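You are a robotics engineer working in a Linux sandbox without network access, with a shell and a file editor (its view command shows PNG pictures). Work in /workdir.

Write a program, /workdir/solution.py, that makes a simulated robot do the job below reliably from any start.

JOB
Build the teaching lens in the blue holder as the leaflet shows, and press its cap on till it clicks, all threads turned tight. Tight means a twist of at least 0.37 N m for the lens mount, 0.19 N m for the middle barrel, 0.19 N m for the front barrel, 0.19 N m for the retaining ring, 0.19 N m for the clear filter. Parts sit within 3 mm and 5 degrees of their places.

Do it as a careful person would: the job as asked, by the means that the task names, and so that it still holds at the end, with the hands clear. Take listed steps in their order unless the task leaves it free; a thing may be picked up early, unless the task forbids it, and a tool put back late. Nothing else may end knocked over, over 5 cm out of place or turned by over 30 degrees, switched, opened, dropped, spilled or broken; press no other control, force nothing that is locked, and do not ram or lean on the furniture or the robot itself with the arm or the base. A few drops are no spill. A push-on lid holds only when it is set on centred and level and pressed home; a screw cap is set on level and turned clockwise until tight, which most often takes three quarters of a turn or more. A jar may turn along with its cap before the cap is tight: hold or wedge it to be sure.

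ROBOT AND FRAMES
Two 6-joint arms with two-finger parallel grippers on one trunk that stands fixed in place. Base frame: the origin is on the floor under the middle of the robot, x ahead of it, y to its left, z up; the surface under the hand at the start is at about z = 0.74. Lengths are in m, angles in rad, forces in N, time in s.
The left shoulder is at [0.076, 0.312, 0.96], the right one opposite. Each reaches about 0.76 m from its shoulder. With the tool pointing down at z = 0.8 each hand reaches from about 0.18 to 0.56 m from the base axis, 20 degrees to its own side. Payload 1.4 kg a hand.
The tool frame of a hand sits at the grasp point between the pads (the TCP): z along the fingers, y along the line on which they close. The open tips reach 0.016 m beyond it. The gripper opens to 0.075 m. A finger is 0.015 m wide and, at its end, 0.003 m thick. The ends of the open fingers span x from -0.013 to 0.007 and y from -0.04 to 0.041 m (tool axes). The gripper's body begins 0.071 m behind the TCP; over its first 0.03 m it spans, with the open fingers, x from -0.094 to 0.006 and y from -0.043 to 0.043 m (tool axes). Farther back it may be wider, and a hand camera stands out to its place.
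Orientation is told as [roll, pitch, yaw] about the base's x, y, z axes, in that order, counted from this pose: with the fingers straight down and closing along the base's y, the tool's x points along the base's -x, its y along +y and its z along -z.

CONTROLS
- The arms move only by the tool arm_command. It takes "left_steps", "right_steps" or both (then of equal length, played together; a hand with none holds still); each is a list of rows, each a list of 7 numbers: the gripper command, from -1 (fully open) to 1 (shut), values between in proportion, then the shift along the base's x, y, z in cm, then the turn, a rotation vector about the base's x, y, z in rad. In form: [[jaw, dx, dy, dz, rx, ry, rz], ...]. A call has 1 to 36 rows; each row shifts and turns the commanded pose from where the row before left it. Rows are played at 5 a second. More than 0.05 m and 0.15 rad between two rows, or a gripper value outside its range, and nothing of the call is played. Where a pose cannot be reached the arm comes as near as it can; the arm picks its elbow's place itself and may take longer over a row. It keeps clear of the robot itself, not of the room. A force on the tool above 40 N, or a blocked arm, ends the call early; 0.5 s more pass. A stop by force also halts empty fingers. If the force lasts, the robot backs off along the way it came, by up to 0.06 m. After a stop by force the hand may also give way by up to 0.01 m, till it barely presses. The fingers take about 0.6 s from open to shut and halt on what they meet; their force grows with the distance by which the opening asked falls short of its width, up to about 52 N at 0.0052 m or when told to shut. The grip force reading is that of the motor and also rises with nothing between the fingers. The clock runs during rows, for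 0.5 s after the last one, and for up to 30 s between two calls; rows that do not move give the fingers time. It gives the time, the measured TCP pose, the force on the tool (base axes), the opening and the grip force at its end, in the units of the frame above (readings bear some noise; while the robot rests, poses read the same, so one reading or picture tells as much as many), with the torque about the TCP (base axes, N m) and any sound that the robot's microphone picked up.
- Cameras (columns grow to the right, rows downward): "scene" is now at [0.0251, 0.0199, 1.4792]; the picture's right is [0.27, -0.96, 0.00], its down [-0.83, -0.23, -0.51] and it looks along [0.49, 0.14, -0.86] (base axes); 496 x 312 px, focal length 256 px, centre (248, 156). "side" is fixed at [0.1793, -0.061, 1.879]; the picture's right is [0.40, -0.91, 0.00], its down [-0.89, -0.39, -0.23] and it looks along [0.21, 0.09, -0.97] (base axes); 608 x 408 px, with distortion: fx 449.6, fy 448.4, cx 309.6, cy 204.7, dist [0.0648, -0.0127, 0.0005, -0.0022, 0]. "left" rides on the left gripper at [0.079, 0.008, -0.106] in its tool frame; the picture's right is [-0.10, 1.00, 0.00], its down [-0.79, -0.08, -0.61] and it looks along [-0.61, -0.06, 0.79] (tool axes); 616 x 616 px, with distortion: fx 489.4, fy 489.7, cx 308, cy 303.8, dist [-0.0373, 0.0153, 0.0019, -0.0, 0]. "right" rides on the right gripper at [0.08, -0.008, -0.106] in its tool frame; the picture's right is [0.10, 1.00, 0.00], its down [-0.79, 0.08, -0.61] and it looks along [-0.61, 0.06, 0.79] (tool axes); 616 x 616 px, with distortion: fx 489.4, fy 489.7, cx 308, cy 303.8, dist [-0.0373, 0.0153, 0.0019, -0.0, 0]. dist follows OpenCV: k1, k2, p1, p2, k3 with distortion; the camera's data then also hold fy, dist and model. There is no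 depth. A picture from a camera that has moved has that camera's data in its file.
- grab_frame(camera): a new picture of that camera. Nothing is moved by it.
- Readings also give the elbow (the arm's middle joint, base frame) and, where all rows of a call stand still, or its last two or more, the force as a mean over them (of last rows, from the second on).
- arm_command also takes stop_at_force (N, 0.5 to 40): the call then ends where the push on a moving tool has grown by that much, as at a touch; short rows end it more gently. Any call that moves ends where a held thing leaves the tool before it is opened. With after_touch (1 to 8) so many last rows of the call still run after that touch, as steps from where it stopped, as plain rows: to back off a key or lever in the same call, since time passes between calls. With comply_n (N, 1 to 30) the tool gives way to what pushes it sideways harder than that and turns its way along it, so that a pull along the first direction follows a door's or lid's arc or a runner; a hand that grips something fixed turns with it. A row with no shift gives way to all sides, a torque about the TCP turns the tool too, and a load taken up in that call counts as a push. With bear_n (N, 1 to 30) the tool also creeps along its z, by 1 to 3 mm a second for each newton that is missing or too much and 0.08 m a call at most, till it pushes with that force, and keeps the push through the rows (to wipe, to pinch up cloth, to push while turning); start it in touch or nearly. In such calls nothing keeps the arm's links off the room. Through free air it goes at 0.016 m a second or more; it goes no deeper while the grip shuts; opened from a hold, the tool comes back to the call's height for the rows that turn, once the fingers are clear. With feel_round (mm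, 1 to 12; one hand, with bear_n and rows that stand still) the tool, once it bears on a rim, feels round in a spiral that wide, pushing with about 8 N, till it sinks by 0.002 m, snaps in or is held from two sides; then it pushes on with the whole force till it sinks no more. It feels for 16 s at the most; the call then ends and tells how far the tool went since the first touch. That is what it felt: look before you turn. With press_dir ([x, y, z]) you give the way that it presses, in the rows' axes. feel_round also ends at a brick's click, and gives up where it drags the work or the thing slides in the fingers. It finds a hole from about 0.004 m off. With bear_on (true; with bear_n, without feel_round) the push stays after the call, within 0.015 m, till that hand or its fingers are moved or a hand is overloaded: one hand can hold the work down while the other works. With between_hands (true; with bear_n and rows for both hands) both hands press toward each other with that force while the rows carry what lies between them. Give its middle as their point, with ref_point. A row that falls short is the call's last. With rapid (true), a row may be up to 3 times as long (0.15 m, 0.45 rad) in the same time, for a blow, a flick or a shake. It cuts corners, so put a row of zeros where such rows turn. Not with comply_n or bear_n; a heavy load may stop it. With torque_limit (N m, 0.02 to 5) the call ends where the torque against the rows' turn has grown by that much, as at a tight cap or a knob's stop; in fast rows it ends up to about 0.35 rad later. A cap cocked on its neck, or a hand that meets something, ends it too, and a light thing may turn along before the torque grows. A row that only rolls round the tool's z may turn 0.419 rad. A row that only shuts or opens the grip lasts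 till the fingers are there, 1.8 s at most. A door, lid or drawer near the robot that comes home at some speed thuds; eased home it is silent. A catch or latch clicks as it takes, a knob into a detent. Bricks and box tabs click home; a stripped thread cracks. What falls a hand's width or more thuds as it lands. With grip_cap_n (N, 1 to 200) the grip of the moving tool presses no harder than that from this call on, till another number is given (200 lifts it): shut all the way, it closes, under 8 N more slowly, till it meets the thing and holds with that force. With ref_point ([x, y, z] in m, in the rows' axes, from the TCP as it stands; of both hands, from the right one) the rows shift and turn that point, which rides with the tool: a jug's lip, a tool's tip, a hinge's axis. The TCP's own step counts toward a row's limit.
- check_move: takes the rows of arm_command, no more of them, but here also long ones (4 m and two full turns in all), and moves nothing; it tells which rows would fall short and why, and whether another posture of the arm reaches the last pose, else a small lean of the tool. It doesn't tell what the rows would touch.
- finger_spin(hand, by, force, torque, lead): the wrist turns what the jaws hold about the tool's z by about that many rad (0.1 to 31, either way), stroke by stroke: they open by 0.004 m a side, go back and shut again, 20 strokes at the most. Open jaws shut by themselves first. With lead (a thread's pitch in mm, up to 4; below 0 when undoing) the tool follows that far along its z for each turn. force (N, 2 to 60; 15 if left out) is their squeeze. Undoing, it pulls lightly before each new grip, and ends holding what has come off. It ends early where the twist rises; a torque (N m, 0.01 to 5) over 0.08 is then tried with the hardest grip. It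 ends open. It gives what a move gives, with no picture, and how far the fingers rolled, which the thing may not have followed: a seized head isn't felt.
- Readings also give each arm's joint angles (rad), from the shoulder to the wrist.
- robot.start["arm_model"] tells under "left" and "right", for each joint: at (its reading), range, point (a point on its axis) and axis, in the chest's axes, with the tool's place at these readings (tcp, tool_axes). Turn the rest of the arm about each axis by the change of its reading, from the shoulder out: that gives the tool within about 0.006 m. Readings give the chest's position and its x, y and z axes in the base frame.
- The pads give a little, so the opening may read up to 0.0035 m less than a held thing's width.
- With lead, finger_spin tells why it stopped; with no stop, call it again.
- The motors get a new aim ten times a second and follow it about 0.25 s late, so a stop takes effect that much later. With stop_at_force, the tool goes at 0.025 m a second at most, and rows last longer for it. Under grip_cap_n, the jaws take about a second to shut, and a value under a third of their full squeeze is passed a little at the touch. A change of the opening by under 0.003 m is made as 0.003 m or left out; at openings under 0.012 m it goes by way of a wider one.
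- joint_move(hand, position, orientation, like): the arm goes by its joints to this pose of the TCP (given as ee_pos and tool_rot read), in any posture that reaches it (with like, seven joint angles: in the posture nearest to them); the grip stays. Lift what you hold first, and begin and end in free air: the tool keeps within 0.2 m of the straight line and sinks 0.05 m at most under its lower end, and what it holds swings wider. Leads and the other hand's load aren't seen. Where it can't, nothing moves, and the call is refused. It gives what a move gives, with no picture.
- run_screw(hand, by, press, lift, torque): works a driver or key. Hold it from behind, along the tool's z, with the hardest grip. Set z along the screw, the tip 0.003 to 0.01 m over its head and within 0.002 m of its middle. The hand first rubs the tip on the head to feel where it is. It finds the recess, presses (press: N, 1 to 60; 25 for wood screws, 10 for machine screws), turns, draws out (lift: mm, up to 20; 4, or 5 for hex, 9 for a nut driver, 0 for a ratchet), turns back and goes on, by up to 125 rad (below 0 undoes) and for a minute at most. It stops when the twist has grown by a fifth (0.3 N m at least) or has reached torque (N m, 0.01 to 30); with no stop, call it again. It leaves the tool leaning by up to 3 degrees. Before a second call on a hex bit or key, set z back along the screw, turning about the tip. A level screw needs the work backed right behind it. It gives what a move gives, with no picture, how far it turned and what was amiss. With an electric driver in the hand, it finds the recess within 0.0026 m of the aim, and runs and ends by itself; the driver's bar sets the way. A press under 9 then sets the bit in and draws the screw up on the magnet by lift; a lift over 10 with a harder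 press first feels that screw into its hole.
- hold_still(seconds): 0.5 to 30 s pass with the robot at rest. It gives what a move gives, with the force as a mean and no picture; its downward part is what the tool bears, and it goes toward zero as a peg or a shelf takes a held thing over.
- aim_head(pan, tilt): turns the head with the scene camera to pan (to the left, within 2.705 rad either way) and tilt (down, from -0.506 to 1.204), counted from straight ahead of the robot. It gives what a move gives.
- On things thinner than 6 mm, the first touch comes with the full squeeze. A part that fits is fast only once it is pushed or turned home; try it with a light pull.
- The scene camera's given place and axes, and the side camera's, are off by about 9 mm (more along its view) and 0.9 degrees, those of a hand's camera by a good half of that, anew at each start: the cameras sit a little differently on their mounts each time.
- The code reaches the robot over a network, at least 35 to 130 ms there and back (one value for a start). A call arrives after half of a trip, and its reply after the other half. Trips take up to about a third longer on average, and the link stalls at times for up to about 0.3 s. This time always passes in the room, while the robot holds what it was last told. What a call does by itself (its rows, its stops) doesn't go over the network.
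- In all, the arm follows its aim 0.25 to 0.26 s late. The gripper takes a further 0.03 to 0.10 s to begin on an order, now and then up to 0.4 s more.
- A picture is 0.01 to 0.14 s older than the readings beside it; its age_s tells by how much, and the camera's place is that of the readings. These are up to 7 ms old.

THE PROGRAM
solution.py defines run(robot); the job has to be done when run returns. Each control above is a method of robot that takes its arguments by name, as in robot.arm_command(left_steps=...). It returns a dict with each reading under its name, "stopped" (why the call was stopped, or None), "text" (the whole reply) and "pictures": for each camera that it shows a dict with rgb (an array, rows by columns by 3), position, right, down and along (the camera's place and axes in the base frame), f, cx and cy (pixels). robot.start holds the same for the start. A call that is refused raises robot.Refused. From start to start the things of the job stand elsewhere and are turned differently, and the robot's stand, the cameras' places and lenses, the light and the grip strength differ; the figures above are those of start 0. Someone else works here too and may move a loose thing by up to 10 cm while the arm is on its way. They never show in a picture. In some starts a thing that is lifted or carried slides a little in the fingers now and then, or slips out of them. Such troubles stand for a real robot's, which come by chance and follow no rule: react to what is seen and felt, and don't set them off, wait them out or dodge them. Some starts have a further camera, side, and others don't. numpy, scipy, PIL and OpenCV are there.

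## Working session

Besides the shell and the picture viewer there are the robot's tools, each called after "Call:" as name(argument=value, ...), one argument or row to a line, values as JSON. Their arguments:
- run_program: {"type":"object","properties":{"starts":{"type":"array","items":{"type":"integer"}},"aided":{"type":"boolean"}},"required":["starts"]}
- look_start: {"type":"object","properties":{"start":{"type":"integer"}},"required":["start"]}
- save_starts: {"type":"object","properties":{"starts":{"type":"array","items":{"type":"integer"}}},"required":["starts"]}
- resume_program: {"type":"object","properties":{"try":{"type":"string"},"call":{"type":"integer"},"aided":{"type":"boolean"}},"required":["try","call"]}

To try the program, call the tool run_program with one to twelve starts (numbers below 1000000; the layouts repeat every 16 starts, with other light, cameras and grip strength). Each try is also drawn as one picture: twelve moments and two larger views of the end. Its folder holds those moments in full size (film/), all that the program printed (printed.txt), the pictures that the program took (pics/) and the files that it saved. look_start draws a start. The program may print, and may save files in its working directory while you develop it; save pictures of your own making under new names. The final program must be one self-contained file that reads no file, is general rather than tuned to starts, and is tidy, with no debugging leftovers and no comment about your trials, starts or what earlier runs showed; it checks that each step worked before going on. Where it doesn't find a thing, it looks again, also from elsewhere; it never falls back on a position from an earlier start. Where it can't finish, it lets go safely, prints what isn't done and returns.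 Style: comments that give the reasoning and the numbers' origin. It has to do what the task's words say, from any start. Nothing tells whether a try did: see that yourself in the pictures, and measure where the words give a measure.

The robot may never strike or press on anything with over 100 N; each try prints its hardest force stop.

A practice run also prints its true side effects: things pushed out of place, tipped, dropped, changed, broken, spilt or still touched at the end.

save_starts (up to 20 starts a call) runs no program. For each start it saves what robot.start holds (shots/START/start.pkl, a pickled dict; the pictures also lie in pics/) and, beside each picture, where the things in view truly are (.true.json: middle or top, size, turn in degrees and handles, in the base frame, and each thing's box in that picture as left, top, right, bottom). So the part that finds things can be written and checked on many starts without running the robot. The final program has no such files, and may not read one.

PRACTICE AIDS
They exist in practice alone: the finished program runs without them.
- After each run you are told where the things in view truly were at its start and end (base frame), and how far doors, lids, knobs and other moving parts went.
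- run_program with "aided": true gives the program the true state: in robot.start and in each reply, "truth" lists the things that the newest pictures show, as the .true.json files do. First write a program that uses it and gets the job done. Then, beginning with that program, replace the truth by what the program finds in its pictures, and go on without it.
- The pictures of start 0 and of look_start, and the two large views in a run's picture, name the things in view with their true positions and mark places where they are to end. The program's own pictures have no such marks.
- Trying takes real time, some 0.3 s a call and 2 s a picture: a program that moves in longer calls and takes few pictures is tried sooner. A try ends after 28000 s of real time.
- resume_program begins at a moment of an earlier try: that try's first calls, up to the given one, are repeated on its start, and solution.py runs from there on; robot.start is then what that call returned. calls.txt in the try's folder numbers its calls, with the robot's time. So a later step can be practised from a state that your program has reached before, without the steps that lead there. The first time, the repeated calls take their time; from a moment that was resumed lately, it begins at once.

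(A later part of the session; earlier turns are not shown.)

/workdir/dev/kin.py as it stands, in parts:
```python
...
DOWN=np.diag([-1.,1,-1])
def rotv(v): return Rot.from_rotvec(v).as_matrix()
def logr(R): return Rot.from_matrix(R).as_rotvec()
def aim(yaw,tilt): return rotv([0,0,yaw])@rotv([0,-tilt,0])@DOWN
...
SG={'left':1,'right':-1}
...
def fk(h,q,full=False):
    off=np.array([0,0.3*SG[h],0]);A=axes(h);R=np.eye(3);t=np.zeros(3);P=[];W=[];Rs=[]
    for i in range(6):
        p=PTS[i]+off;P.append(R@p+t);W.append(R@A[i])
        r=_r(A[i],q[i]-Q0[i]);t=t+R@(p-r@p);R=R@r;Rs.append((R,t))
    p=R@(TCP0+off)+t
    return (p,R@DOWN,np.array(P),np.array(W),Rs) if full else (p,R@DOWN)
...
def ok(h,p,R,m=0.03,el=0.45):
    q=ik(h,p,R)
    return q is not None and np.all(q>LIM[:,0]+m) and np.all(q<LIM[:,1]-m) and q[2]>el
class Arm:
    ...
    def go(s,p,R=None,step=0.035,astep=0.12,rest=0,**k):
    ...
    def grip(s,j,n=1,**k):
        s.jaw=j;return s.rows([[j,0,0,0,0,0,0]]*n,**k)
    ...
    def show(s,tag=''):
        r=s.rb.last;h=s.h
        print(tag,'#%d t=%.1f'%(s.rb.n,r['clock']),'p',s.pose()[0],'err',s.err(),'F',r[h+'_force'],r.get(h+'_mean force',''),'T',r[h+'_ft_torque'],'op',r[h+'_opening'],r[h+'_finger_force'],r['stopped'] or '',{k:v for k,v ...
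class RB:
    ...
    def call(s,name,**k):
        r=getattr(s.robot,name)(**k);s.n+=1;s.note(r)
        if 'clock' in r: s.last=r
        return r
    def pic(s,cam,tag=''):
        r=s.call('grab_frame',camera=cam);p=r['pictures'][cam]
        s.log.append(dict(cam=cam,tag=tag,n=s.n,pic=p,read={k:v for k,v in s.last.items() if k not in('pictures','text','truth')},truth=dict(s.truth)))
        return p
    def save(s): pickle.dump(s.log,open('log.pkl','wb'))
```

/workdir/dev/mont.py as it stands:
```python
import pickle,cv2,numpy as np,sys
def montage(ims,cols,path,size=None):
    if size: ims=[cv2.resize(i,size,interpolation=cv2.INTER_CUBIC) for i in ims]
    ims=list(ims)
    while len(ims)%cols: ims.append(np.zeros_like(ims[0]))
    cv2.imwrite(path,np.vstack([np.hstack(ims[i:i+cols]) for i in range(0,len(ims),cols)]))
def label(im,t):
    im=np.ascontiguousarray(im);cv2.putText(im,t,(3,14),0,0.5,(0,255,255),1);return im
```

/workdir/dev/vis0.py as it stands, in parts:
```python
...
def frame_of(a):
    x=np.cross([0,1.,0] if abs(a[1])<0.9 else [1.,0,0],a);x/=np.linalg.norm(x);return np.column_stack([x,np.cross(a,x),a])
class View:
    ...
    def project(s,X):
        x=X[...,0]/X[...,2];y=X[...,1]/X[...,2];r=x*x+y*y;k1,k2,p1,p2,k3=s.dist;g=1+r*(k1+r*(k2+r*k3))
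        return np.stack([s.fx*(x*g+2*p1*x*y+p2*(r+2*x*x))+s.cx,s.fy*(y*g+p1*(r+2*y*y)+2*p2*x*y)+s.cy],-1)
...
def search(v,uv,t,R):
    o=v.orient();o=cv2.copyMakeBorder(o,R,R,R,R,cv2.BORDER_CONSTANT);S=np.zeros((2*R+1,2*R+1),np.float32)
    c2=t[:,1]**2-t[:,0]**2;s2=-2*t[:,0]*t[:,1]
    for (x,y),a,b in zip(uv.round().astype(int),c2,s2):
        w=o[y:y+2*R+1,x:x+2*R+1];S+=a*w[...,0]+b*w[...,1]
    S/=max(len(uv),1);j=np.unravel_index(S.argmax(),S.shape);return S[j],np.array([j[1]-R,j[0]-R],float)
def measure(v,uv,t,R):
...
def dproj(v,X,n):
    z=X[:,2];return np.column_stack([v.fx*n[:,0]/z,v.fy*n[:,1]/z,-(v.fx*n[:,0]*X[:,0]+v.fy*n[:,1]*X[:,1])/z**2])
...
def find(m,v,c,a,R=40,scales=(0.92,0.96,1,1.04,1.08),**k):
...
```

```bash
cd /workdir/dev; cat > t6.py <<'EOF'
from kin import *
for run in ('004_start13',):
  L=pickle.load(open(f'../runs/{run}/log.pkl','rb'))
  for h in SG:
    for e in L[::2]:
        if e['cam']!=h: continue
        d=e['read'];p=e['pic'];R=Rot.from_euler('xyz',d[h+'_tool_rot']).as_matrix()@DOWN
        q=np.array(d[h+'_joint angles'])[[0,1,3,4,5,6]];pp,RR=fk(h,q)
        print(h,(R.T@(p['position']-d[h+'_ee_pos'])*1000).round(1),(RR.T@(p['position']-pp)*1000).round(1),(R.T@p['along']).round(4),q,p['age_s'])
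EOF
python3 t6.py
```

```text
left [  79.3    7.  -107.2] [  79.2    6.8 -107.1] [-0.6111 -0.0611  0.7892] [-0.101  0.663  1.557  0.831  1.618  0.476] 0.025
left [  78.3    6.9 -106.4] [  78.3    6.9 -106.7] [-0.6107 -0.0602  0.7896] [-0.082  0.099  2.648 -0.401  1.56  -0.002] 0.018
left [  78.     7.1 -106.9] [  78.     7.5 -107.3] [-0.6102 -0.0591  0.79  ] [-0.134  0.737  1.52   0.482  1.377 -0.417] 0.03
left [  79.2    7.  -107.7] [  78.8    7.1 -107.9] [-0.6098 -0.0587  0.7903] [ 0.079  0.539  1.868  0.979  1.571 -0.009] 0.041
left [  78.2    7.6 -107.2] [  78.     7.7 -107.1] [-0.6097 -0.0594  0.7905] [-0.049 -0.176  2.728  0.197  1.347 -0.492] 0.038
left [  78.1    6.7 -106.2] [  78.     6.8 -106.3] [-0.6099 -0.0582  0.7903] [ 0.086  0.588  1.955 -0.192  1.56  -0.003] 0.046
left [  78.2    7.4 -107.1] [  78.     7.6 -107.1] [-0.6098 -0.0595  0.7903] [ 0.073  0.581  1.763  0.393  1.377 -0.415] 0.026
left [  79.1    7.1 -107.6] [  79.2    6.9 -107.5] [-0.6096 -0.0595  0.7905] [0.279 0.658 1.606 0.78  1.62  0.473] 0.036
left [  78.3    7.2 -106.2] [  77.8    7.3 -106.3] [-0.6105 -0.0598  0.7897] [ 0.302  0.133  2.676 -0.464  1.562 -0.003] 0.032
left [  78.4    7.7 -106.9] [  78.3    7.7 -106.9] [-0.6087 -0.0588  0.7912] [ 0.515  0.66   1.644  0.435  1.381 -0.415] 0.034
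left [  78.9    7.8 -107.6] [  78.9    7.7 -107.6] [-0.6096 -0.0577  0.7907] [ 0.689  0.634  1.723  1.03   1.571 -0.003] 0.021
left [  78.2    7.9 -107.3] [  78.4    7.9 -107.1] [-0.6089 -0.0598  0.7909] [ 0.576 -0.045  2.649  0.14   1.356 -0.469] 0.021
right [  79.5   -7.3 -106.4] [  79.8   -7.3 -106.3] [-0.6097  0.0598  0.7904] [0.14  0.428 2.044 0.272 1.77  0.429] 0.033
right [  79.    -7.4 -106.2] [  79.1   -7.5 -106.1] [-0.6097  0.0594  0.7904] [ 0.278  1.126  0.738  1.187  1.527 -0.475] 0.021
right [  79.5   -7.2 -106.4] [  79.7   -7.3 -106.2] [-0.6099  0.0592  0.7903] [ 0.262  0.412  2.251 -0.319  1.578  0.005] 0.051
right [  79.4   -7.3 -106.4] [  79.8   -7.1 -106.3] [-0.6099  0.0596  0.7902] [0.443 0.401 2.023 0.314 1.765 0.431] 0.021
right [  79.1   -7.2 -106.4] [  78.8   -7.3 -106.3] [-0.6104  0.0591  0.7898] [ 0.527  1.237  0.468  1.344  1.522 -0.478] 0.032
right [  79.4   -7.4 -106.2] [  79.1   -7.2 -105.9] [-0.6098  0.0602  0.7903] [ 0.517  0.417  2.194 -0.26   1.578  0.003] 0.019
```

```bash
cd /workdir/dev; cat > models1.py <<'EOF'
M={
'holder':dict(slabs=[(-1,45,0,14),(21,45,14,21),(21,42,21,24),(21,29,24,26)],edges=[(45,0),(45,21),(42,24),(29,26),(21,26),(20.1,15.7),(45,5,20),(29,24)]),
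'lens mount':dict(slabs=[(13,21,0,6),(13,27,6,10),(15.3,23,10,27),(15.3,20.3,27,33.5),(13,16,10,20)],edges=[(15.25,33),(19.4,34),(23,27),(23,10),(27,10),(27,6),(13,20),(23,11,26),(20.5,28,32)]),
'middle barrel':dict(slabs=[(21,28.3,0,8),(21,24.5,8,12),(13,24.5,12,29),(18.5,24.5,29,33),(18.5,22.3,33,39.5)],edges=[(18.3,39),(21.5,40),(24.5,33),(24.5,8),(28.2,8),(28.3,0.5),(13,29.4),(13,12),(24.4,9,32),(22.4,34,38)]),
'front barrel':dict(slabs=[(23,29,0,17),(16,29,17,32),(21.5,29,32,38),(21.5,26,38,43.5)],edges=[(21.4,43),(25.1,44),(29,38),(29,0),(16,32),(16,17),(29,1,36),(26.1,38.2),(21.4,32)]),
'small lens cell':dict(slabs=[(13,15,0,24),(-1,13,0,21)],edges=[(15,23.5),(13,24),(15,0),(15,1,23)]),
'large lens cell':dict(slabs=[(19,21,0,20),(-1,19,0,17)],edges=[(21,19.5),(19,20),(21,0.2),(21,1,19)]),
'flat lens cell':dict(slabs=[(15.4,17.7,2.8,15),(-1,16,0,12)],edges=[(17.3,15),(15.4,15),(18,2.8),(18,3,14)]),
'iris unit':dict(slabs=[(14.3,18,0,18),(-1,15,0,12)],edges=[(18.1,17.8),(14.3,18),(18,0.3),(18,1,17)]),
'aperture ring':dict(slabs=[(23.8,28.5,0,17.5)],edges=[(28.5,17.5),(23.8,17.5),(28.7,0),(28.5,1,16.5),(23.8,0.7)]),
'focus ring':dict(slabs=[(25,28.3,0,24)],edges=[(28.5,24),(25,24),(28,0),(29,6,23),(25.2,0.5)]),
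'retaining ring':dict(slabs=[(26.7,29,0,22),(19,26.7,9,17)],edges=[(29,22),(26.7,22),(29,0),(29,1,21),(19,17),(19.5,9),(29.1,16),(29.1,14.2)]),
'clear filter':dict(slabs=[(25.2,28,2,10),(23.4,26,0,3.5)],edges=[(28,10),(25.2,9.5),(27.8,1.7),(23.4,3.5),(28.2,3,9)]),
'front cap':dict(slabs=[(-1,28.3,4,12),(-1,25,0,4)],edges=[(28.3,12),(28.5,4),(28.8,5,11)]),
}
EOF
cat > t7.py <<'EOF'
from kin import *;from vis0 import *;from mont import *;from models1 import M
from scipy.optimize import least_squares
import sys
CAM={h:(np.array([0.0796,0.0078*s,-0.1063]),np.array([[-0.0976*s,0.9952,0],[-0.7868,-0.077*s,-0.6124],[-0.6095,-0.06*s,0.7906]]).T) for h,s in SG.items()}
MASS=[(1,1.0,np.array([0.08,0,1.1])),(2,0.9,np.array([0.2,0,1.27])),(3,0.4,np.array([0.34,0,1.24])),(5,0.9,np.array([0.325,0,1.14]))]
def grav(h,q):
    p,R,P,W,Rs=fk(h,q,True);t=np.zeros(6)
    for l,m,c in MASS:
        x=Rs[l][0]@(c+[0,0.3*SG[h],0])+Rs[l][1]
        for j in range(l+1): t[j]+=W[j]@np.cross(x-P[j],[0,0,-9.81*m])
    return t
def campose(h,q,x,g):
    p,R=fk(h,q+x[:6]+x[12:18]*g+x[18:24]*(q-[0,0.5,1.7,0.6,1.57,0]));u,_,w=np.linalg.svd(CAM[h][1]);return p+R@(CAM[h][0]+x[6:9]),R@rotv(x[9:12])@u@w
def resid(x,h,O,H0,sig):
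    out=[]
    for q,g,k,P,f,Wt in O:
        p,R=campose(h,q,x,g)
        if k=='holder': P=np.r_[x[24:26]+H0,0.74]
        c=R.T@(P-p);a=R[2];F=frame_of(f['a'])
        out.append(Wt@np.r_[c-f['c'],F[:,:2].T@np.cross(f['a'],a)])
    return np.r_[np.concatenate(out),x/sig]
if __name__=='__main__':
  for run in ('004_start13','004_start14'):
    L=pickle.load(open(f'../runs/{run}/log.pkl','rb'));H0=np.array([0.523,0.25]) if '13' in run else np.array([0.512,0.128])
    for h in SG:
        O=[]
        for e in L:
            if e['cam']!=h:continue
            v=View(e['pic']);k=e['tag']
            P=np.r_[e['truth'][k]['centre'][:2],0.74] if k!='holder' else np.r_[H0,0.74]
            f=find(M[k],v,v.R.T@(P-v.p),v.R[2],R=50,sig=(0.02,0.1))
            if f is None: continue
            C=np.linalg.inv(f['H']*0.2+np.eye(5))+np.diag([0.0005**2]*3+[0.003**2]*2)
            q=np.array(e['read'][h+'_joint angles'])[[0,1,3,4,5,6]]
            O.append((q,grav(h,q),k,P,f,np.linalg.cholesky(np.linalg.inv(C)).T))
        for name,sg,sl in(('offs',1e-7,1e-7),('offs+grav',0.01,1e-7),('offs+gain',1e-7,0.03),('all',0.01,0.03)):
            sig=np.r_[[0.05]*6,[0.004]*3,[0.007]*3,[sg]*6,[sl]*6,0.02,0.02]
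            r=least_squares(resid,np.zeros(26),args=(h,O,H0,sig),loss='soft_l1',x_scale=sig)
            print(run,h,name,len(O),'cost %.1f'%r.cost,'off',np.degrees(r.x[:6]).round(2),'cam',(r.x[6:9]*1e3).round(1),np.degrees(r.x[9:12]).round(2),'g',np.degrees(r.x[12:18]).round(2),'gain',r.x[18:24].round(3))
        if run[-1]=='4' and h=='left':
          for q,g,k,P,f,Wt in O:
            p,R=campose(h,q,r.x,g)
            if k=='holder': P=np.r_[r.x[24:26]+H0,0.74]
            print('   ',k,((p+R@f['c']-P)*1000).round(1),np.degrees(R@f['a'])[:2].round(1))
EOF
time python3 t7.py
```

```text
004_start13 left offs 24 cost 89.3 off [-0.02  0.07  0.64 -1.2  -0.22  0.81] cam [  2.3   1.7 -14. ] [-0.82 -0.8  -0.05] g [ 0.  0.  0. -0. -0. -0.] gain [ 0.  0. -0.  0.  0.  0.]
004_start13 left offs+grav 24 cost 67.7 off [-0.06 -2.52  0.67 -1.7  -0.27  1.02] cam [ 2.1  1.6 -9.2] [-0.93 -0.22 -0.05] g [0.   0.13 0.24 0.76 0.03 0.  ] gain [ 0.  0. -0.  0. -0. -0.]
004_start13 left offs+gain 24 cost 68.0 off [-0.03 -0.73  1.73 -2.07  0.09  0.99] cam [  1.8   1.4 -13.4] [-0.62 -0.21 -0.05] g [ 0. -0.  0.  0. -0.  0.] gain [ 0.003 -0.004 -0.012 -0.008  0.014  0.002]
004_start13 left all 24 cost 60.0 off [-0.02 -0.62  1.29 -2.38 -0.07  1.04] cam [  1.7   1.6 -11.7] [-0.79 -0.09 -0.05] g [-0.   -0.08  0.15  1.08 -0.03 -0.  ] gain [ 0.003  0.013 -0.006  0.005  0.009  0.001]
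004_start13 right offs 12 cost 43.1 off [-0.19 -0.66  1.34 -1.86 -0.32 -1.22] cam [ 8.6  2.9 -7.8] [-0.34 -0.71 -0.08] g [ 0.  0.  0. -0. -0.  0.] gain [ 0.  0. -0.  0.  0. -0.]
004_start13 right offs+grav 12 cost 21.2 off [-0.31 -3.91  1.73 -2.05 -0.75 -1.48] cam [ 9.8  3.2 -2. ] [-0.13 -0.27 -0.09] g [-0.    0.22  0.03  1.06 -0.52 -0.  ] gain [-0.  0. -0.  0.  0. -0.]
004_start13 right offs+gain 12 cost 17.2 off [-0.27 -1.02  1.58 -2.46 -1.06 -1.44] cam [10.3  3.1 -8.5] [ 0.1   0.04 -0.09] g [-0. -0.  0.  0. -0. -0.] gain [-0.     0.002 -0.009 -0.005  0.077  0.03 ]
004_start13 right all 12 cost 16.3 off [-0.33 -1.19  0.85 -2.68 -0.99 -1.46] cam [10.2  3.5 -6.5] [ 0.03  0.09 -0.09] g [ 0.   -0.04  0.23  0.6  -0.1  -0.  ] gain [ 0.     0.012 -0.004  0.001  0.064  0.023]
004_start14 left offs 29 cost 135.5 off [-0.37 -0.3   1.01 -0.99 -0.17  3.46] cam [ 3.8  1.4 -3.5] [ 0.07 -0.39 -0.07] g [-0.  0.  0. -0. -0. -0.] gain [-0.  0. -0.  0.  0. -0.]
004_start14 left offs+grav 29 cost 124.8 off [-0.43 -2.17  1.21 -1.38 -0.19  3.67] cam [3.6 1.2 0. ] [-0.01  0.06 -0.07] g [0.   0.09 0.12 0.64 0.03 0.  ] gain [-0.  0. -0. -0. -0. -0.]
004_start14 left offs+gain 29 cost 107.8 off [-0.22 -1.26  2.1  -1.9   0.14  3.85] cam [ 3.5  1.5 -2.4] [ 0.12  0.25 -0.07] g [ 0. -0.  0.  0.  0. -0.] gain [-0.006 -0.005 -0.014 -0.016  0.    -0.019]
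004_start14 left all 29 cost 107.4 off [-0.23 -1.18  1.86 -1.92  0.09  3.86] cam [ 3.5  1.5 -1.8] [ 0.09  0.28 -0.07] g [ 0.   -0.03  0.06  0.26  0.01  0.  ] gain [-0.006  0.002 -0.011 -0.012 -0.001 -0.019]
    iris unit [-1.9 -1.3  1.6] [ 0.8 -0.7]
    iris unit [-2.6 -0.2  1.9] [ 0.1 -1.4]
    iris unit [-2.8 -0.5  1.6] [ 0.5 -1.1]
    iris unit [-2.6 -0.7  1.8] [ 0.6 -1.2]
    aperture ring [-0.5 -0.5 -2.7] [ 0.5 -0.4]
    aperture ring [ 0.8  1.2 -1.1] [-0.2 -0.5]
    aperture ring [ 0.4  0.1 -0.3] [ 0.1 -0.7]
    aperture ring [ 0.8 -0.  -0.9] [ 0.4 -0.7]
    large lens cell [-0.2 -1.1 -0. ] [-0.2 -0.5]
    large lens cell [-0.2  0.7  1.3] [-0.5 -0.1]
    large lens cell [-2.5  0.1  0.1] [-0.3 -0.5]
    lens mount [-0.6 -1.6  1. ] [-0.3  0.2]
    lens mount [-0.3 -0.5  0.6] [-0.3 -0. ]
    lens mount [-0.4 -0.3 -0.1] [-0.2 -0.3]
    front cap [ 0.3 -1.2 -1.6] [-0.4  0.2]
    front cap [ 3.7 -0.3 -1.2] [-0.6  1. ]
    small lens cell [ 4.3 -0.9 -3.2] [-6.7  1. ]
    small lens cell [1.4 0.4 0.3] [-0.7  0.1]
    small lens cell [ 1.  -0.2  0.2] [-0.7  0.4]
    small lens cell [ 0.3  0.3 -0.5] [ 0.2 -0.2]
    holder [ 2.   0.2 -4.3] [-0.1  0.2]
    holder [ 0.   0.2 -2.7] [ 0.1 -0.1]
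    holder [-0.1  0.2 -2.3] [ 0.1 -0.2]
    focus ring [ 0.5 -0.9  3.5] [ 0.5 -0.1]
    focus ring [-1.2  1.4  2.2] [-0.6  0.5]
    clear filter [ 1.  -1.2  3.5] [ 1.6 -2.9]
    clear filter [2.2 0.2 1.2] [-0.3  0.5]
    clear filter [ 2.6 -3.3 -1.2] [1.2 1.1]
    clear filter [-1.1  1.1  1.4] [0.4 0.9]
004_start14 right offs 12 cost 95.0 off [ 1.24  1.71 -2.07  2.67  3.99 -0.84] cam [-6.3 -1.4  9.5] [-0.28  0.14  0.02] g [-0. -0. -0.  0. -0.  0.] gain [-0. -0.  0. -0.  0.  0.]
004_start14 right offs+grav 12 cost 60.7 off [ 1.22  2.91 -3.85  2.74  4.17 -0.81] cam [-5.8 -0.7 10.4] [-0.52  0.06  0.  ] g [-0.   -0.15  0.35  0.61 -0.49 -0.  ] gain [-0. -0.  0. -0.  0.  0.]
004_start14 right offs+gain 12 cost 49.4 off [ 1.75  2.34 -2.66  2.59  3.73 -0.87] cam [-4.7 -1.3  7.5] [-0.19  0.12  0.02] g [ 0.  0.  0.  0. -0.  0.] gain [-0.026 -0.02  -0.002 -0.006  0.021 -0.004]
004_start14 right all 12 cost 46.7 off [ 1.7   1.24 -3.84  2.82  3.87 -0.91] cam [-4.7 -0.5 10. ] [-0.3   0.17 -0.  ] g [-0.    0.08  0.28  0.33 -0.08  0.  ] gain [-0.026 -0.016  0.007 -0.002  0.011 -0.003]
real	0m27.896s
user	0m27.812s
sys	0m0.224s
```

```bash
cd /workdir; cat > dev/e3.py <<'EOF'
def run(robot):
    rb=RB(robot);A={h:Arm(rb,h) for h in SG}
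    l,r=A['left'],A['right']
    # own fingers at several openings against the bare table
    for h in SG:
        a=A[h];a.go([0.3,0.45*SG[h],0.87],aim(0.6*SG[h],-0.3))
        for j in (-1,-0.5,0,0.5,1):
            a.grip(j,3);rb.pic(h,'jaw');a.show()
        a.grip(-1)
    l.go([0.36,0.12,0.9],aim(0,0));
    r.go([0.36,-0.06,0.95],aim(1.57,0.6),rest=3);r.show();rb.pic('right','side')
    l.grip(1,3);rb.pic('right','side')
    l.go([0.36,0.12,0.9],aim(-1.57,0),rest=3);rb.pic('right','side')
    l.grip(-1,3);rb.pic('right','side')
    r.go([0.36,-0.15,0.95],aim(1.57,0.8),rest=3);rb.pic('right','side')
    l.go([0.40,0.18,0.9],aim(0,0),rest=3);rb.pic('right','side')
    rb.save()
EOF
cat dev/kin.py dev/e3.py > solution.py
```

```text
(no output)
```

Call:
run_program(
  starts=[13],
)

```text
start 13: the program ran to its end; ended at 44 s after 37 calls; force stops 0; side effects: none; picture: runs/005_start13/film.png
truly, at the start (base frame, m): small lens cell middle [0.473, 0.035, 0.752], turned -136.0 degrees; aperture ring middle [0.44, 0.179, 0.749], turned -70.0 degrees; iris unit middle [0.303, 0.279, 0.749], turned 143.0 degrees; flat lens cell middle [0.472, -0.27, 0.747], turned 57.0 degrees; focus ring middle [0.617, 0.248, 0.752], turned 66.0 degrees; large lens cell middle [0.569, 0.339, 0.75], turned 128.0 degrees; lens mount middle [0.461, 0.331, 0.757], turned 19.0 degrees; middle barrel middle [0.446, -0.147, 0.76], turned -59.0 degrees; front barrel middle [0.503, -0.051, 0.762], turned 65.0 degrees; retaining ring middle [0.541, -0.174, 0.751], turned -12.0 degrees; clear filter middle [0.648, 0.501, 0.745], turned -98.0 degrees; front cap middle [0.269, 0.127, 0.746], turned -141.0 degrees
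truly, at the end (base frame, m): small lens cell middle [0.473, 0.035, 0.752], turned -136.0 degrees; aperture ring middle [0.44, 0.179, 0.749], turned -70.0 degrees; iris unit middle [0.303, 0.279, 0.749], turned 143.0 degrees; flat lens cell middle [0.472, -0.27, 0.747], turned 57.0 degrees; focus ring middle [0.617, 0.248, 0.752], turned 66.0 degrees; large lens cell middle [0.569, 0.339, 0.75], turned 128.0 degrees; lens mount middle [0.461, 0.331, 0.757], turned 19.0 degrees; middle barrel middle [0.446, -0.147, 0.76], turned -59.0 degrees; front barrel middle [0.503, -0.051, 0.762], turned 65.0 degrees; retaining ring middle [0.541, -0.174, 0.751], turned -12.0 degrees; clear filter middle [0.648, 0.501, 0.745], turned -98.0 degrees; front cap middle [0.269, 0.127, 0.746], turned -141.0 degrees; leaflet middle [0.793, 0.139, 0.873], turned -95.0 degrees
 #3 t=3.0 p [0.2995 0.4485 0.8705] err [-0.5  -1.5   0.5   0.06 -0.09  0.11] F [-1.3, -0.2, -0.4] [-0.38, 0.14, -0.06] T [-0.02, -0.01, -0.01] op 0.075 0.1  {}
 #5 t=4.5 p [0.2996 0.4484 0.8698] err [-0.4  -1.6  -0.2   0.1  -0.14  0.11] F [0.4, 0.4, -0.3] [0.44, 0.24, -0.1] T [0.01, -0.02, 0.0] op 0.0561 0.1  {}
 #7 t=6.1 p [0.2996 0.4483 0.8699] err [-0.4  -1.7  -0.1   0.1  -0.14  0.11] F [0.9, 0.6, -0.8] [0.31, 0.58, 0.01] T [-0.01, 0.0, 0.0] op 0.0381 0.1  {}
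 #9 t=7.6 p [0.2996 0.4483 0.8699] err [-0.4  -1.7  -0.1   0.1  -0.14  0.11] F [-0.2, 0.8, -0.4] [0.3, 0.64, 0.0] T [-0.02, 0.02, -0.01] op 0.0189 0.1  {}
 #11 t=9.5 p [0.2996 0.4483 0.8698] err [-0.4  -1.7  -0.2   0.1  -0.14  0.11] F [0.6, 1.0, 0.7] [0.39, 0.47, 0.03] T [0.0, 0.01, 0.0] op 0.0 41.0  {}
 #15 t=14.7 p [ 0.2993 -0.4481  0.8731] err [-0.7   1.9   3.1   0.18 -0.12 -0.07] F [-1.4, 0.4, -1.3] [-0.91, 0.75, -0.09] T [-0.01, -0.01, -0.01] op 0.075 0.1  {}
 #17 t=16.2 p [ 0.2991 -0.4484  0.8732] err [-0.9   1.6   3.2   0.18 -0.12 -0.18] F [0.0, 0.3, -0.2] [-0.47, 0.4, -0.26] T [0.01, -0.01, 0.04] op 0.0561 0.0  {}
 #19 t=17.9 p [ 0.2992 -0.4485  0.873 ] err [-0.8   1.5   3.    0.12 -0.22 -0.18] F [-0.6, -0.1, 0.5] [0.08, 0.14, 0.01] T [-0.02, 0.0, 0.0] op 0.0381 0.1  {}
 #21 t=19.5 p [ 0.2994 -0.4488  0.8733] err [-0.6   1.2   3.3   0.09 -0.06 -0.15] F [0.2, -0.3, 0.5] [-0.11, 0.16, -0.16] T [0.04, 0.02, 0.0] op 0.0189 0.1  {}
 #23 t=21.0 p [ 0.2996 -0.4488  0.8732] err [-0.4   1.2   3.2   0.03 -0.16 -0.15] F [0.0, -0.6, 0.8] [0.4, -0.17, 0.0] T [0.02, 0.02, 0.03] op 0.0 40.4  {}
 #26 t=29.9 p [ 0.361  -0.0616  0.9493] err [ 1.   -1.6  -0.7  -0.17  0.1  -0.11] F [-0.7, -0.5, -0.2] [-1.1, -0.4, -0.17] T [0.01, 0.04, 0.0] op 0.0747 0.1  {}
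```

```bash
cd /workdir/dev; python3 -c "
from mont import *
import glob
L=pickle.load(open(sorted(glob.glob('../runs/*start13'))[-1]+'/log.pkl','rb'))
ims=[(255*(e['pic']['rgb'][::-1,::-1,::-1]/255.)**0.6).astype(np.uint8) for e in L]
montage([ims[i] for i in (0,2,4,10,11,12,13,14,15)],3,'../v/a.png')
"
```

```text
(no output)
```

View /workdir/v/a.png

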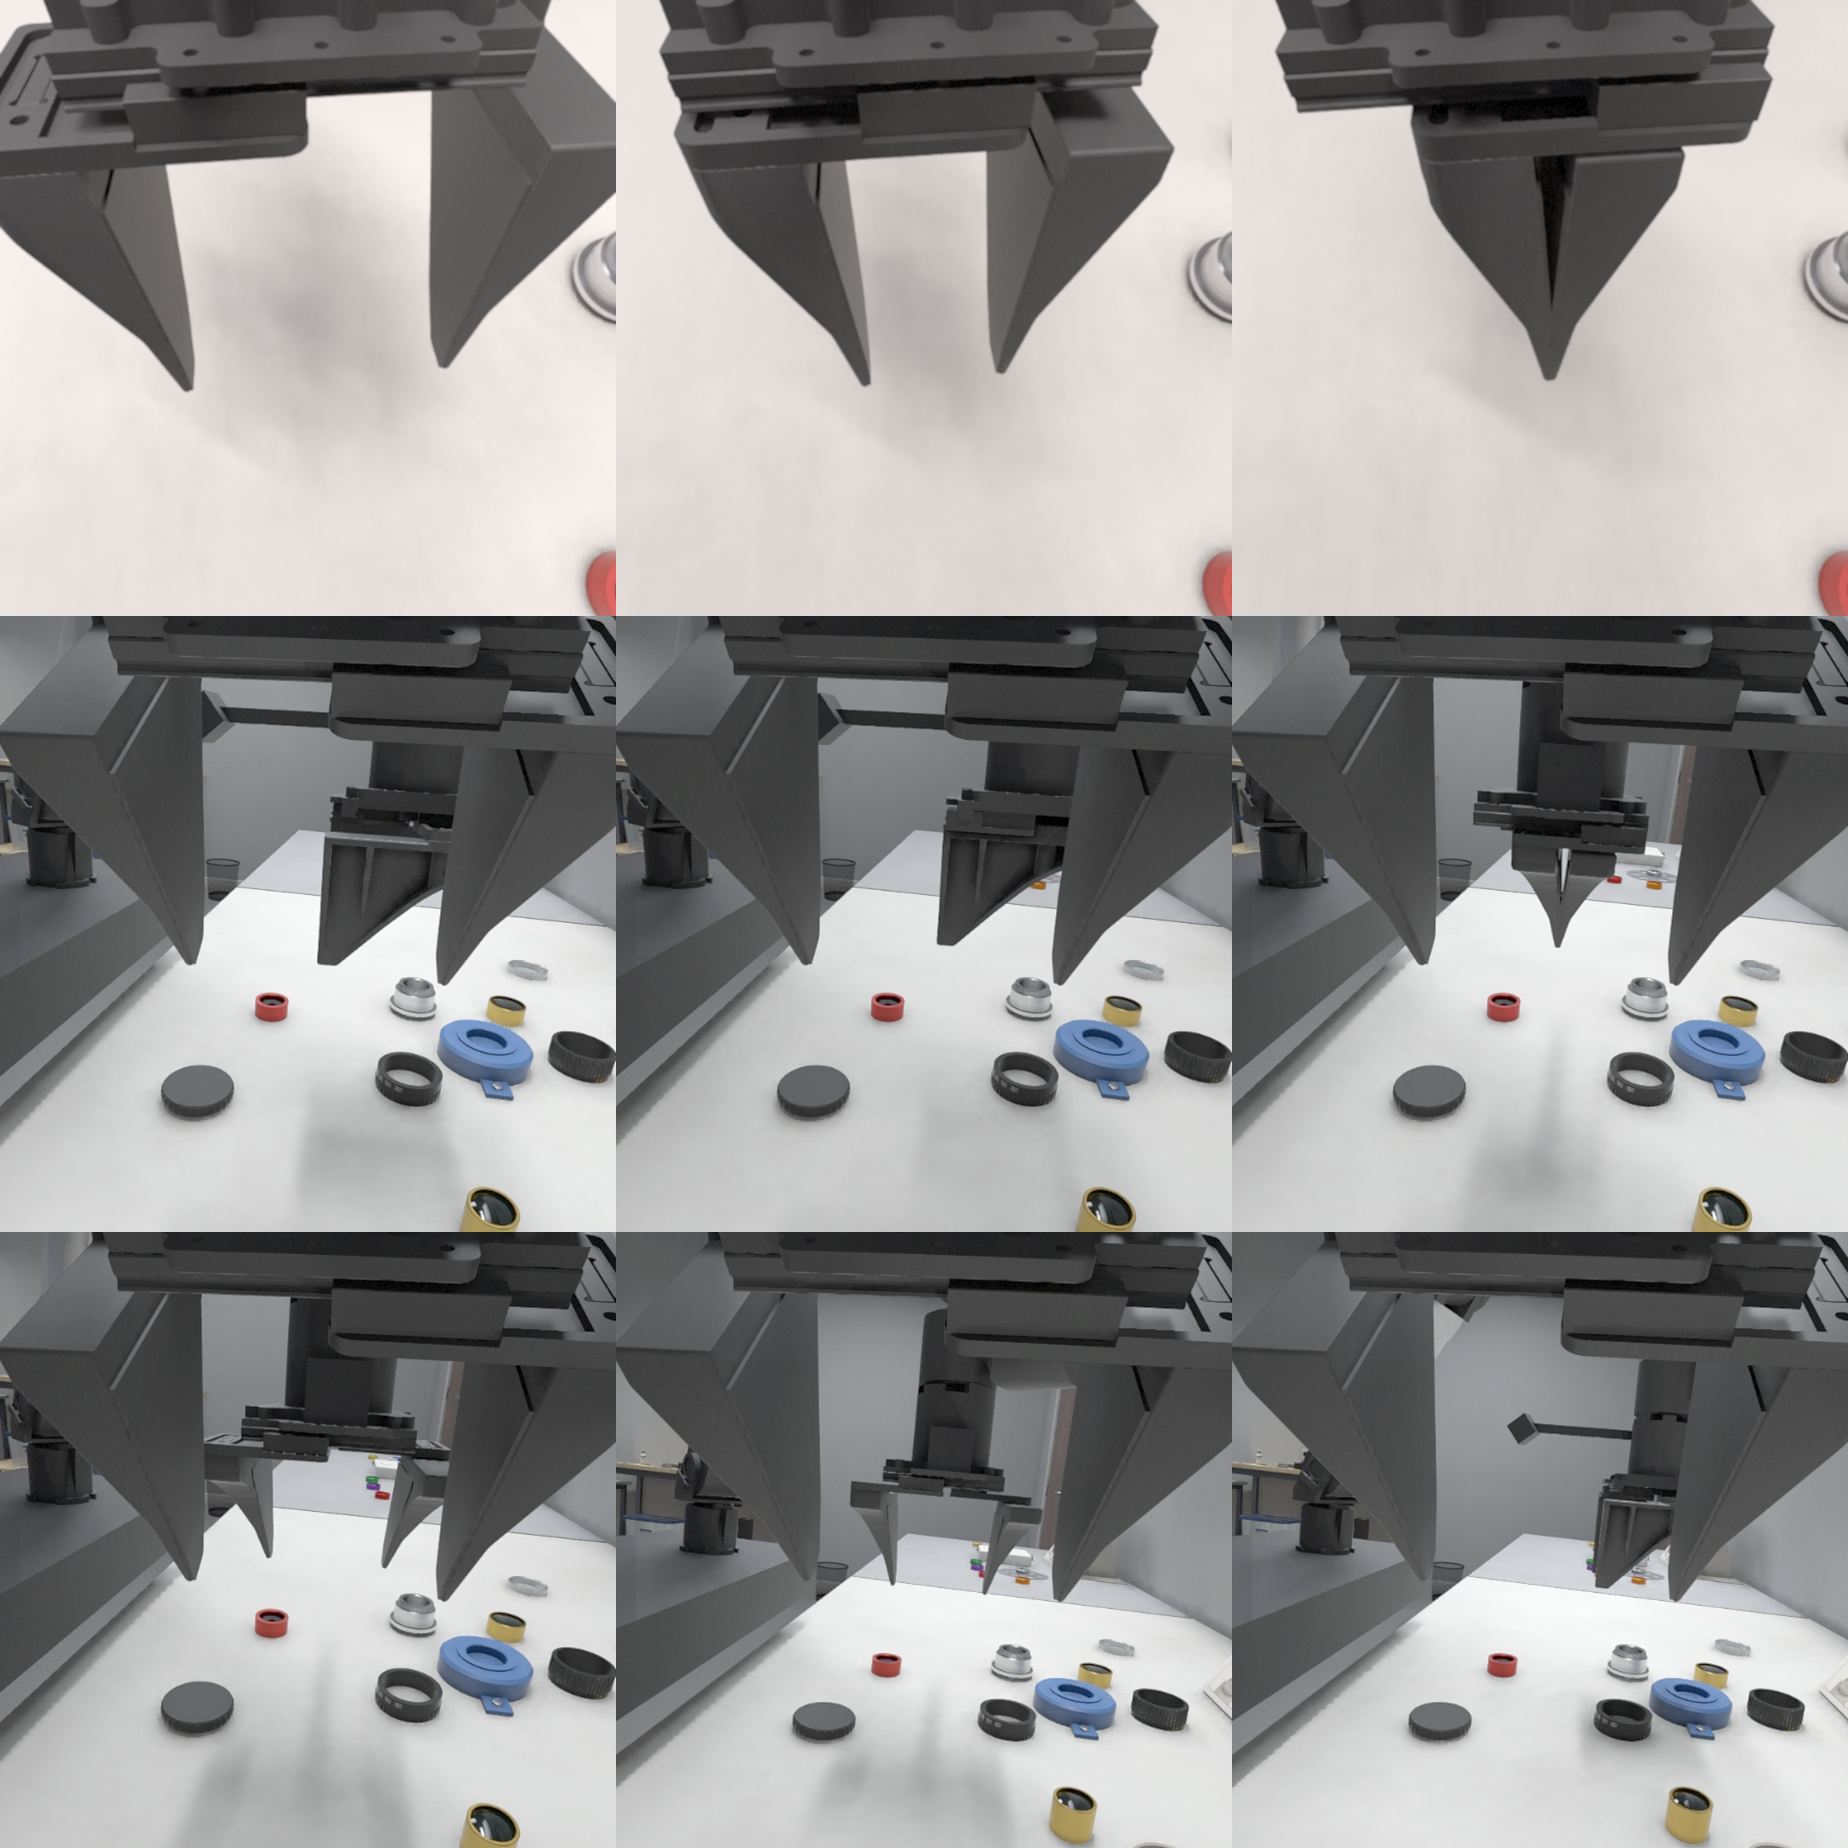

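Call:
save_starts(
  starts=[16,17,18,19,20,21,22,23,24,25,26,27,28,29,30,31,32,33,34,35],
)

```text
shots/16: start.pkl, pics/000_scene.true.json, pics/000_right.true.json, pics/000_left.true.json, pics/000_side.true.json
shots/17: start.pkl, pics/000_scene.true.json, pics/000_right.true.json, pics/000_left.true.json, pics/000_side.true.json
shots/18: start.pkl, pics/000_scene.true.json, pics/000_right.true.json, pics/000_left.true.json, pics/000_side.true.json
shots/19: start.pkl, pics/000_scene.true.json, pics/000_right.true.json, pics/000_left.true.json, pics/000_side.true.json
shots/20: start.pkl, pics/000_scene.true.json, pics/000_right.true.json, pics/000_left.true.json, pics/000_side.true.json
shots/21: start.pkl, pics/000_scene.true.json, pics/000_right.true.json, pics/000_left.true.json, pics/000_side.true.json
shots/22: start.pkl, pics/000_scene.true.json, pics/000_right.true.json, pics/000_left.true.json, pics/000_side.true.json
shots/23: start.pkl, pics/000_scene.true.json, pics/000_right.true.json, pics/000_left.true.json, pics/000_side.true.json
shots/24: start.pkl, pics/000_scene.true.json, pics/000_right.true.json, pics/000_left.true.json, pics/000_side.true.json
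shots/25: start.pkl, pics/000_scene.true.json, pics/000_right.true.json, pics/000_left.true.json, pics/000_side.true.json
shots/26: start.pkl, pics/000_scene.true.json, pics/000_right.true.json, pics/000_left.true.json, pics/000_side.true.json
shots/27: start.pkl, pics/000_scene.true.json, pics/000_right.true.json, pics/000_left.true.json, pics/000_side.true.json
shots/28: start.pkl, pics/000_scene.true.json, pics/000_right.true.json, pics/000_left.true.json, pics/000_side.true.json
shots/29: start.pkl, pics/000_scene.true.json, pics/000_right.true.json, pics/000_left.true.json, pics/000_side.true.json
shots/30: start.pkl, pics/000_scene.true.json, pics/000_right.true.json, pics/000_left.true.json, pics/000_side.true.json
shots/31: start.pkl, pics/000_scene.true.json, pics/000_right.true.json, pics/000_left.true.json, pics/000_side.true.json
shots/32: start.pkl, pics/000_scene.true.json, pics/000_right.true.json, pics/000_left.true.json, pics/000_side.true.json
shots/33: start.pkl, pics/000_scene.true.json, pics/000_right.true.json, pics/000_left.true.json, pics/000_side.true.json
shots/34: start.pkl, pics/000_scene.true.json, pics/000_right.true.json, pics/000_left.true.json, pics/000_side.true.json
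shots/35: start.pkl, pics/000_scene.true.json, pics/000_right.true.json, pics/000_left.true.json, pics/000_side.true.json
```

```bash
cd /workdir/dev; cat > t8.py <<'EOF'
from kin import *;from vis0 import *;from mont import *;from t7 import CAM
import glob
def cam(h,x):
    u,_,w=np.linalg.svd(CAM[h][1]);return CAM[h][0]+x[:3],rotv(x[3:])@u@w
V=np.array([(6,31,-47),(6,8,-3),(6,2.5,16),(6,0,16),(-3,0,16),(-40,0,-24)],float)
SEG=[(0,1,14),(1,2,8),(2,3,2),(3,4,5),(4,5,22)]
def pts(V,w):
    P=[];T=[];W=[]
    for s in(1,-1):
        for a,b,n in SEG:
            t=((np.arange(n)+.5)/n*0.84+0.08)[:,None];p=(V[a]*(1-t)+V[b]*t)*1e-3+[0,w/2,0];P.append(p*[1,s,1]);T.append(np.tile((V[b]-V[a])*[1,s,1],(n,1)))
            ww=np.zeros((n,len(V),3));ww[:,a]=(1-t)*[1,s,1];ww[:,b]=t*[1,s,1];W.append(ww)
    return np.concatenate(P),np.concatenate(T),np.concatenate(W)
def lin(v,h,x,V,w,R):
    p,Rc=cam(h,x);P,T,W=pts(V,w);X=(P-p)@Rc;uv=v.project(X);t=v.project(X+T@Rc*1e-5)-uv;t/=np.linalg.norm(t,axis=1)[:,None]
    if R==0: return uv,t
    n,off,q=measure(v,uv,t,R);g=dproj(v,X,n)@Rc.T
    q=q*((uv>3).all(1)&(uv<612).all(1))
    return np.column_stack([-g,-np.cross(P-p,g)]),(W*g[:,None]).reshape(len(g),-1)*1e-3,off,q
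groups=[]
L=pickle.load(open('../runs/005_start13/log.pkl','rb'))
for h in SG: groups.append([h,[(View(e['pic']),e['read'][h+'_opening']) for e in L if e['tag']=='jaw' and e['cam']==h and e['read'][h+'_opening']>0.01],np.zeros(6)])
for s in range(36):
    d=pickle.load(open(f'../shots/{s}/start.pkl','rb'))
    for h in SG: groups.append([h,[(View(d['pictures'][h]),0.075)],np.zeros(6)])
for G in groups:
    h,O,x=G;v,w=O[0];best=(-1,)
    for dz in(-0.012,-0.006,0,0.006,0.012):
        p,Rc=cam(h,x);x1=np.r_[Rc[:,2]*dz,0,0,0];uv,t=lin(v,h,x1,V,w,0);k=(uv>3).all(1)&(uv<612).all(1);sc,d=search(v,uv[k],t[k],50)
        if sc>best[0]: best=(sc,np.r_[x1[:3]-Rc[:,:2]@d*0.135/490,0,0,0])
    G[2]=best[1]
S=np.array([0.005]*3+[0.006]*3)
for R in (14,12,10,8,8,6,6,5,4,4,3,3,3,2,2,2,2,2,2):
    H=np.eye(V.size)/100;b=np.zeros(V.size);st=[]
    for G in groups:
        h,O,x=G
        J,K,off,q=map(np.concatenate,zip(*[lin(v,h,x,V,w,R) for v,w in O]));d=np.zeros(6)
        for it in range(4):
            r=off-J@d;w=q/(1+(r/(0.4*R))**2)**2;A=np.linalg.inv((J.T*w)@J+np.diag(1/S**2));d=A@(J.T@(w*off)-x/S**2)
        G[2]=x+d;r=off-J@d;B=(K.T*w)@J;H+=(K.T*w)@K-B@A@B.T;b+=K.T@(w*r);st.append(np.sqrt((w*r*r).sum()/w.sum()))
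    D=np.zeros((6,3));D[0,2]=D[5,2]=1e6;D[3:,1]=1e6
    V=V+np.linalg.solve(H+np.diag(D.ravel()),b).reshape(-1,3)
print(V.round(2).tolist(),np.mean(st))
X=np.array([G[2] for G in groups])*1000
for i in(0,1): print(X[2+i::2].mean(0).round(2),X[2+i::2].std(0).round(2))
print(X[:2].round(1), X[2+28:2+30].round(1))
ims=[]
for h,O,x in groups[:6]:
    v,w=O[0];im=np.ascontiguousarray((255*(v.rgb[...,::-1]/255.)**0.6).astype(np.uint8))
    for p in lin(v,h,x,V,w,0)[0]: cv2.circle(im,tuple((p*16).astype(int)),20,(0,0,255),-1,cv2.LINE_AA,4)
    ims.append(im[180:540])
montage(ims,3,'../v/a.png')
EOF
time python3 t8.py
```

```text
[[7.55, 19.97, -47.0], [6.73, 6.86, -13.48], [6.03, 2.42, 14.89], [4.76, -0.0, 15.16], [-7.93, -0.0, 14.57], [-34.57, 0.0, -24.0]] 0.23842633570609406
[-1.14  0.76  1.36 -2.89  0.86  1.7 ] [4.31 2.38 5.38 4.4  4.07 2.66]
[ 0.99  0.47 -0.53 -0.62 -0.76 -0.91] [3.38 2.74 5.35 4.48 4.27 3.33]
[[-0.4  1.7 -8.2 -8.8 -0.9  2.2]
 [ 6.   1.4 -5.9 -6.9 -1.2  1. ]] [[ 2.6  1.3 -0.4 -1.7  0.5  1.8]
 [-5.8  0.6  8.2 -5.  -4.   0.3]]
real	0m6.389s
user	0m5.403s
sys	0m0.818s
```

View /workdir/v/a.png

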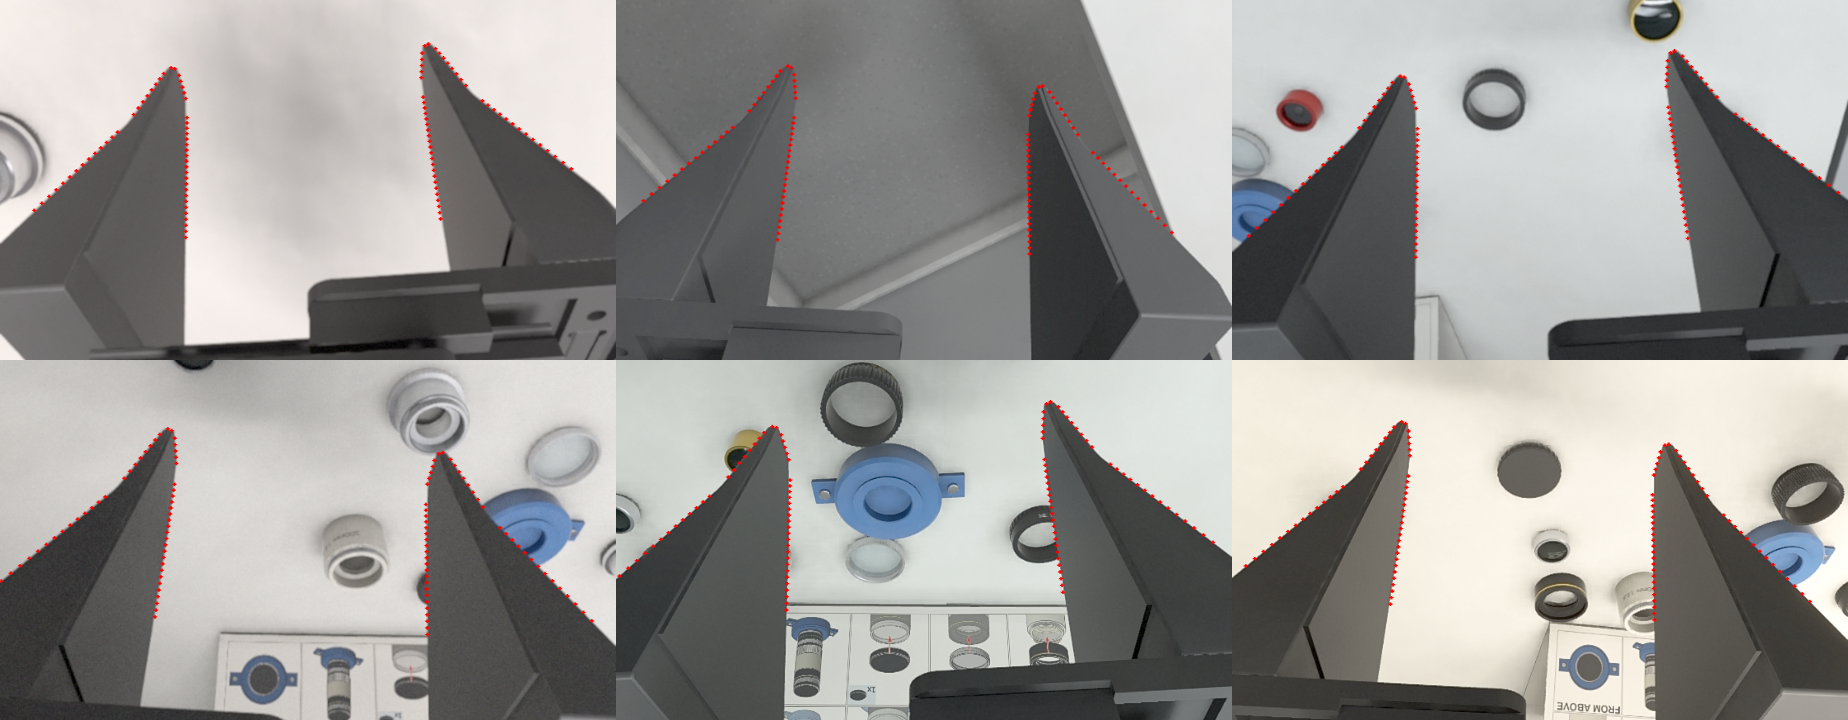

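```bash
cd /workdir; sed -i 's/^        print(tag,/        say(tag,/' dev/kin.py; cat >> dev/kin.py <<'EOF'
def say(*a):
    with open('say.txt','a') as f: print(*a,file=f)
EOF
cat > dev/e4.py <<'EOF'
def run(robot):
    rb=RB(robot);A={h:Arm(rb,h) for h in SG};rng=np.random.default_rng(int(robot.start['left_ee_pos'][0]*1e4))
    for h in SG: A[h].go([0.24,0.52*SG[h],0.96],aim(0.6*SG[h],0))
    rb.call('aim_head',pan=0.2,tilt=1.0);rb.pic('scene')
    for h in SG:
        a=A[h];sh=np.array([0.06,0.3*SG[h]]);n=0
        T=[np.array(v['centre']) for k,v in rb.truth.items() if k!='leaflet']+[np.array([0.52,0.14,0.76])]*3
        while n<(40 if h=='left' else 24):
            c=T[rng.integers(len(T))];az=math.atan2(c[1]-sh[1],c[0]-sh[0])
            R=aim(az+rng.uniform(-0.9,0.9),rng.uniform(-0.25,0.6));p=c-R[:,2]*rng.uniform(0.07,0.17)
            if p[2]<0.825 or np.hypot(*(p[:2]-sh))<0.27 or p[1]*SG[h]<-0.05 or p[0]>0.6: continue
            w=logr(R@a.R.T)
            if not all(ok(h,a.p+(p-a.p)*t,rotv(w*t)@a.R,0.1,0.55) for t in np.linspace(0.1,1,10)): continue
            a.go(p,R,rest=3);a.show(h);rb.pic(h,'rand');n+=1
            if n%8==0:
                for d in ([0,0.01,0],[0,-0.01,0],[0,0,0.01],[0,0,-0.01]):
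                    a.go(p+d);a.go(p,rest=3);a.show('rev');rb.pic(h,'rev')
        a.go([0.24,0.52*SG[h],0.96],aim(0.6*SG[h],0))
    rb.save()
EOF
cat dev/kin.py dev/e4.py > solution.py
```

```text
(no output)
```

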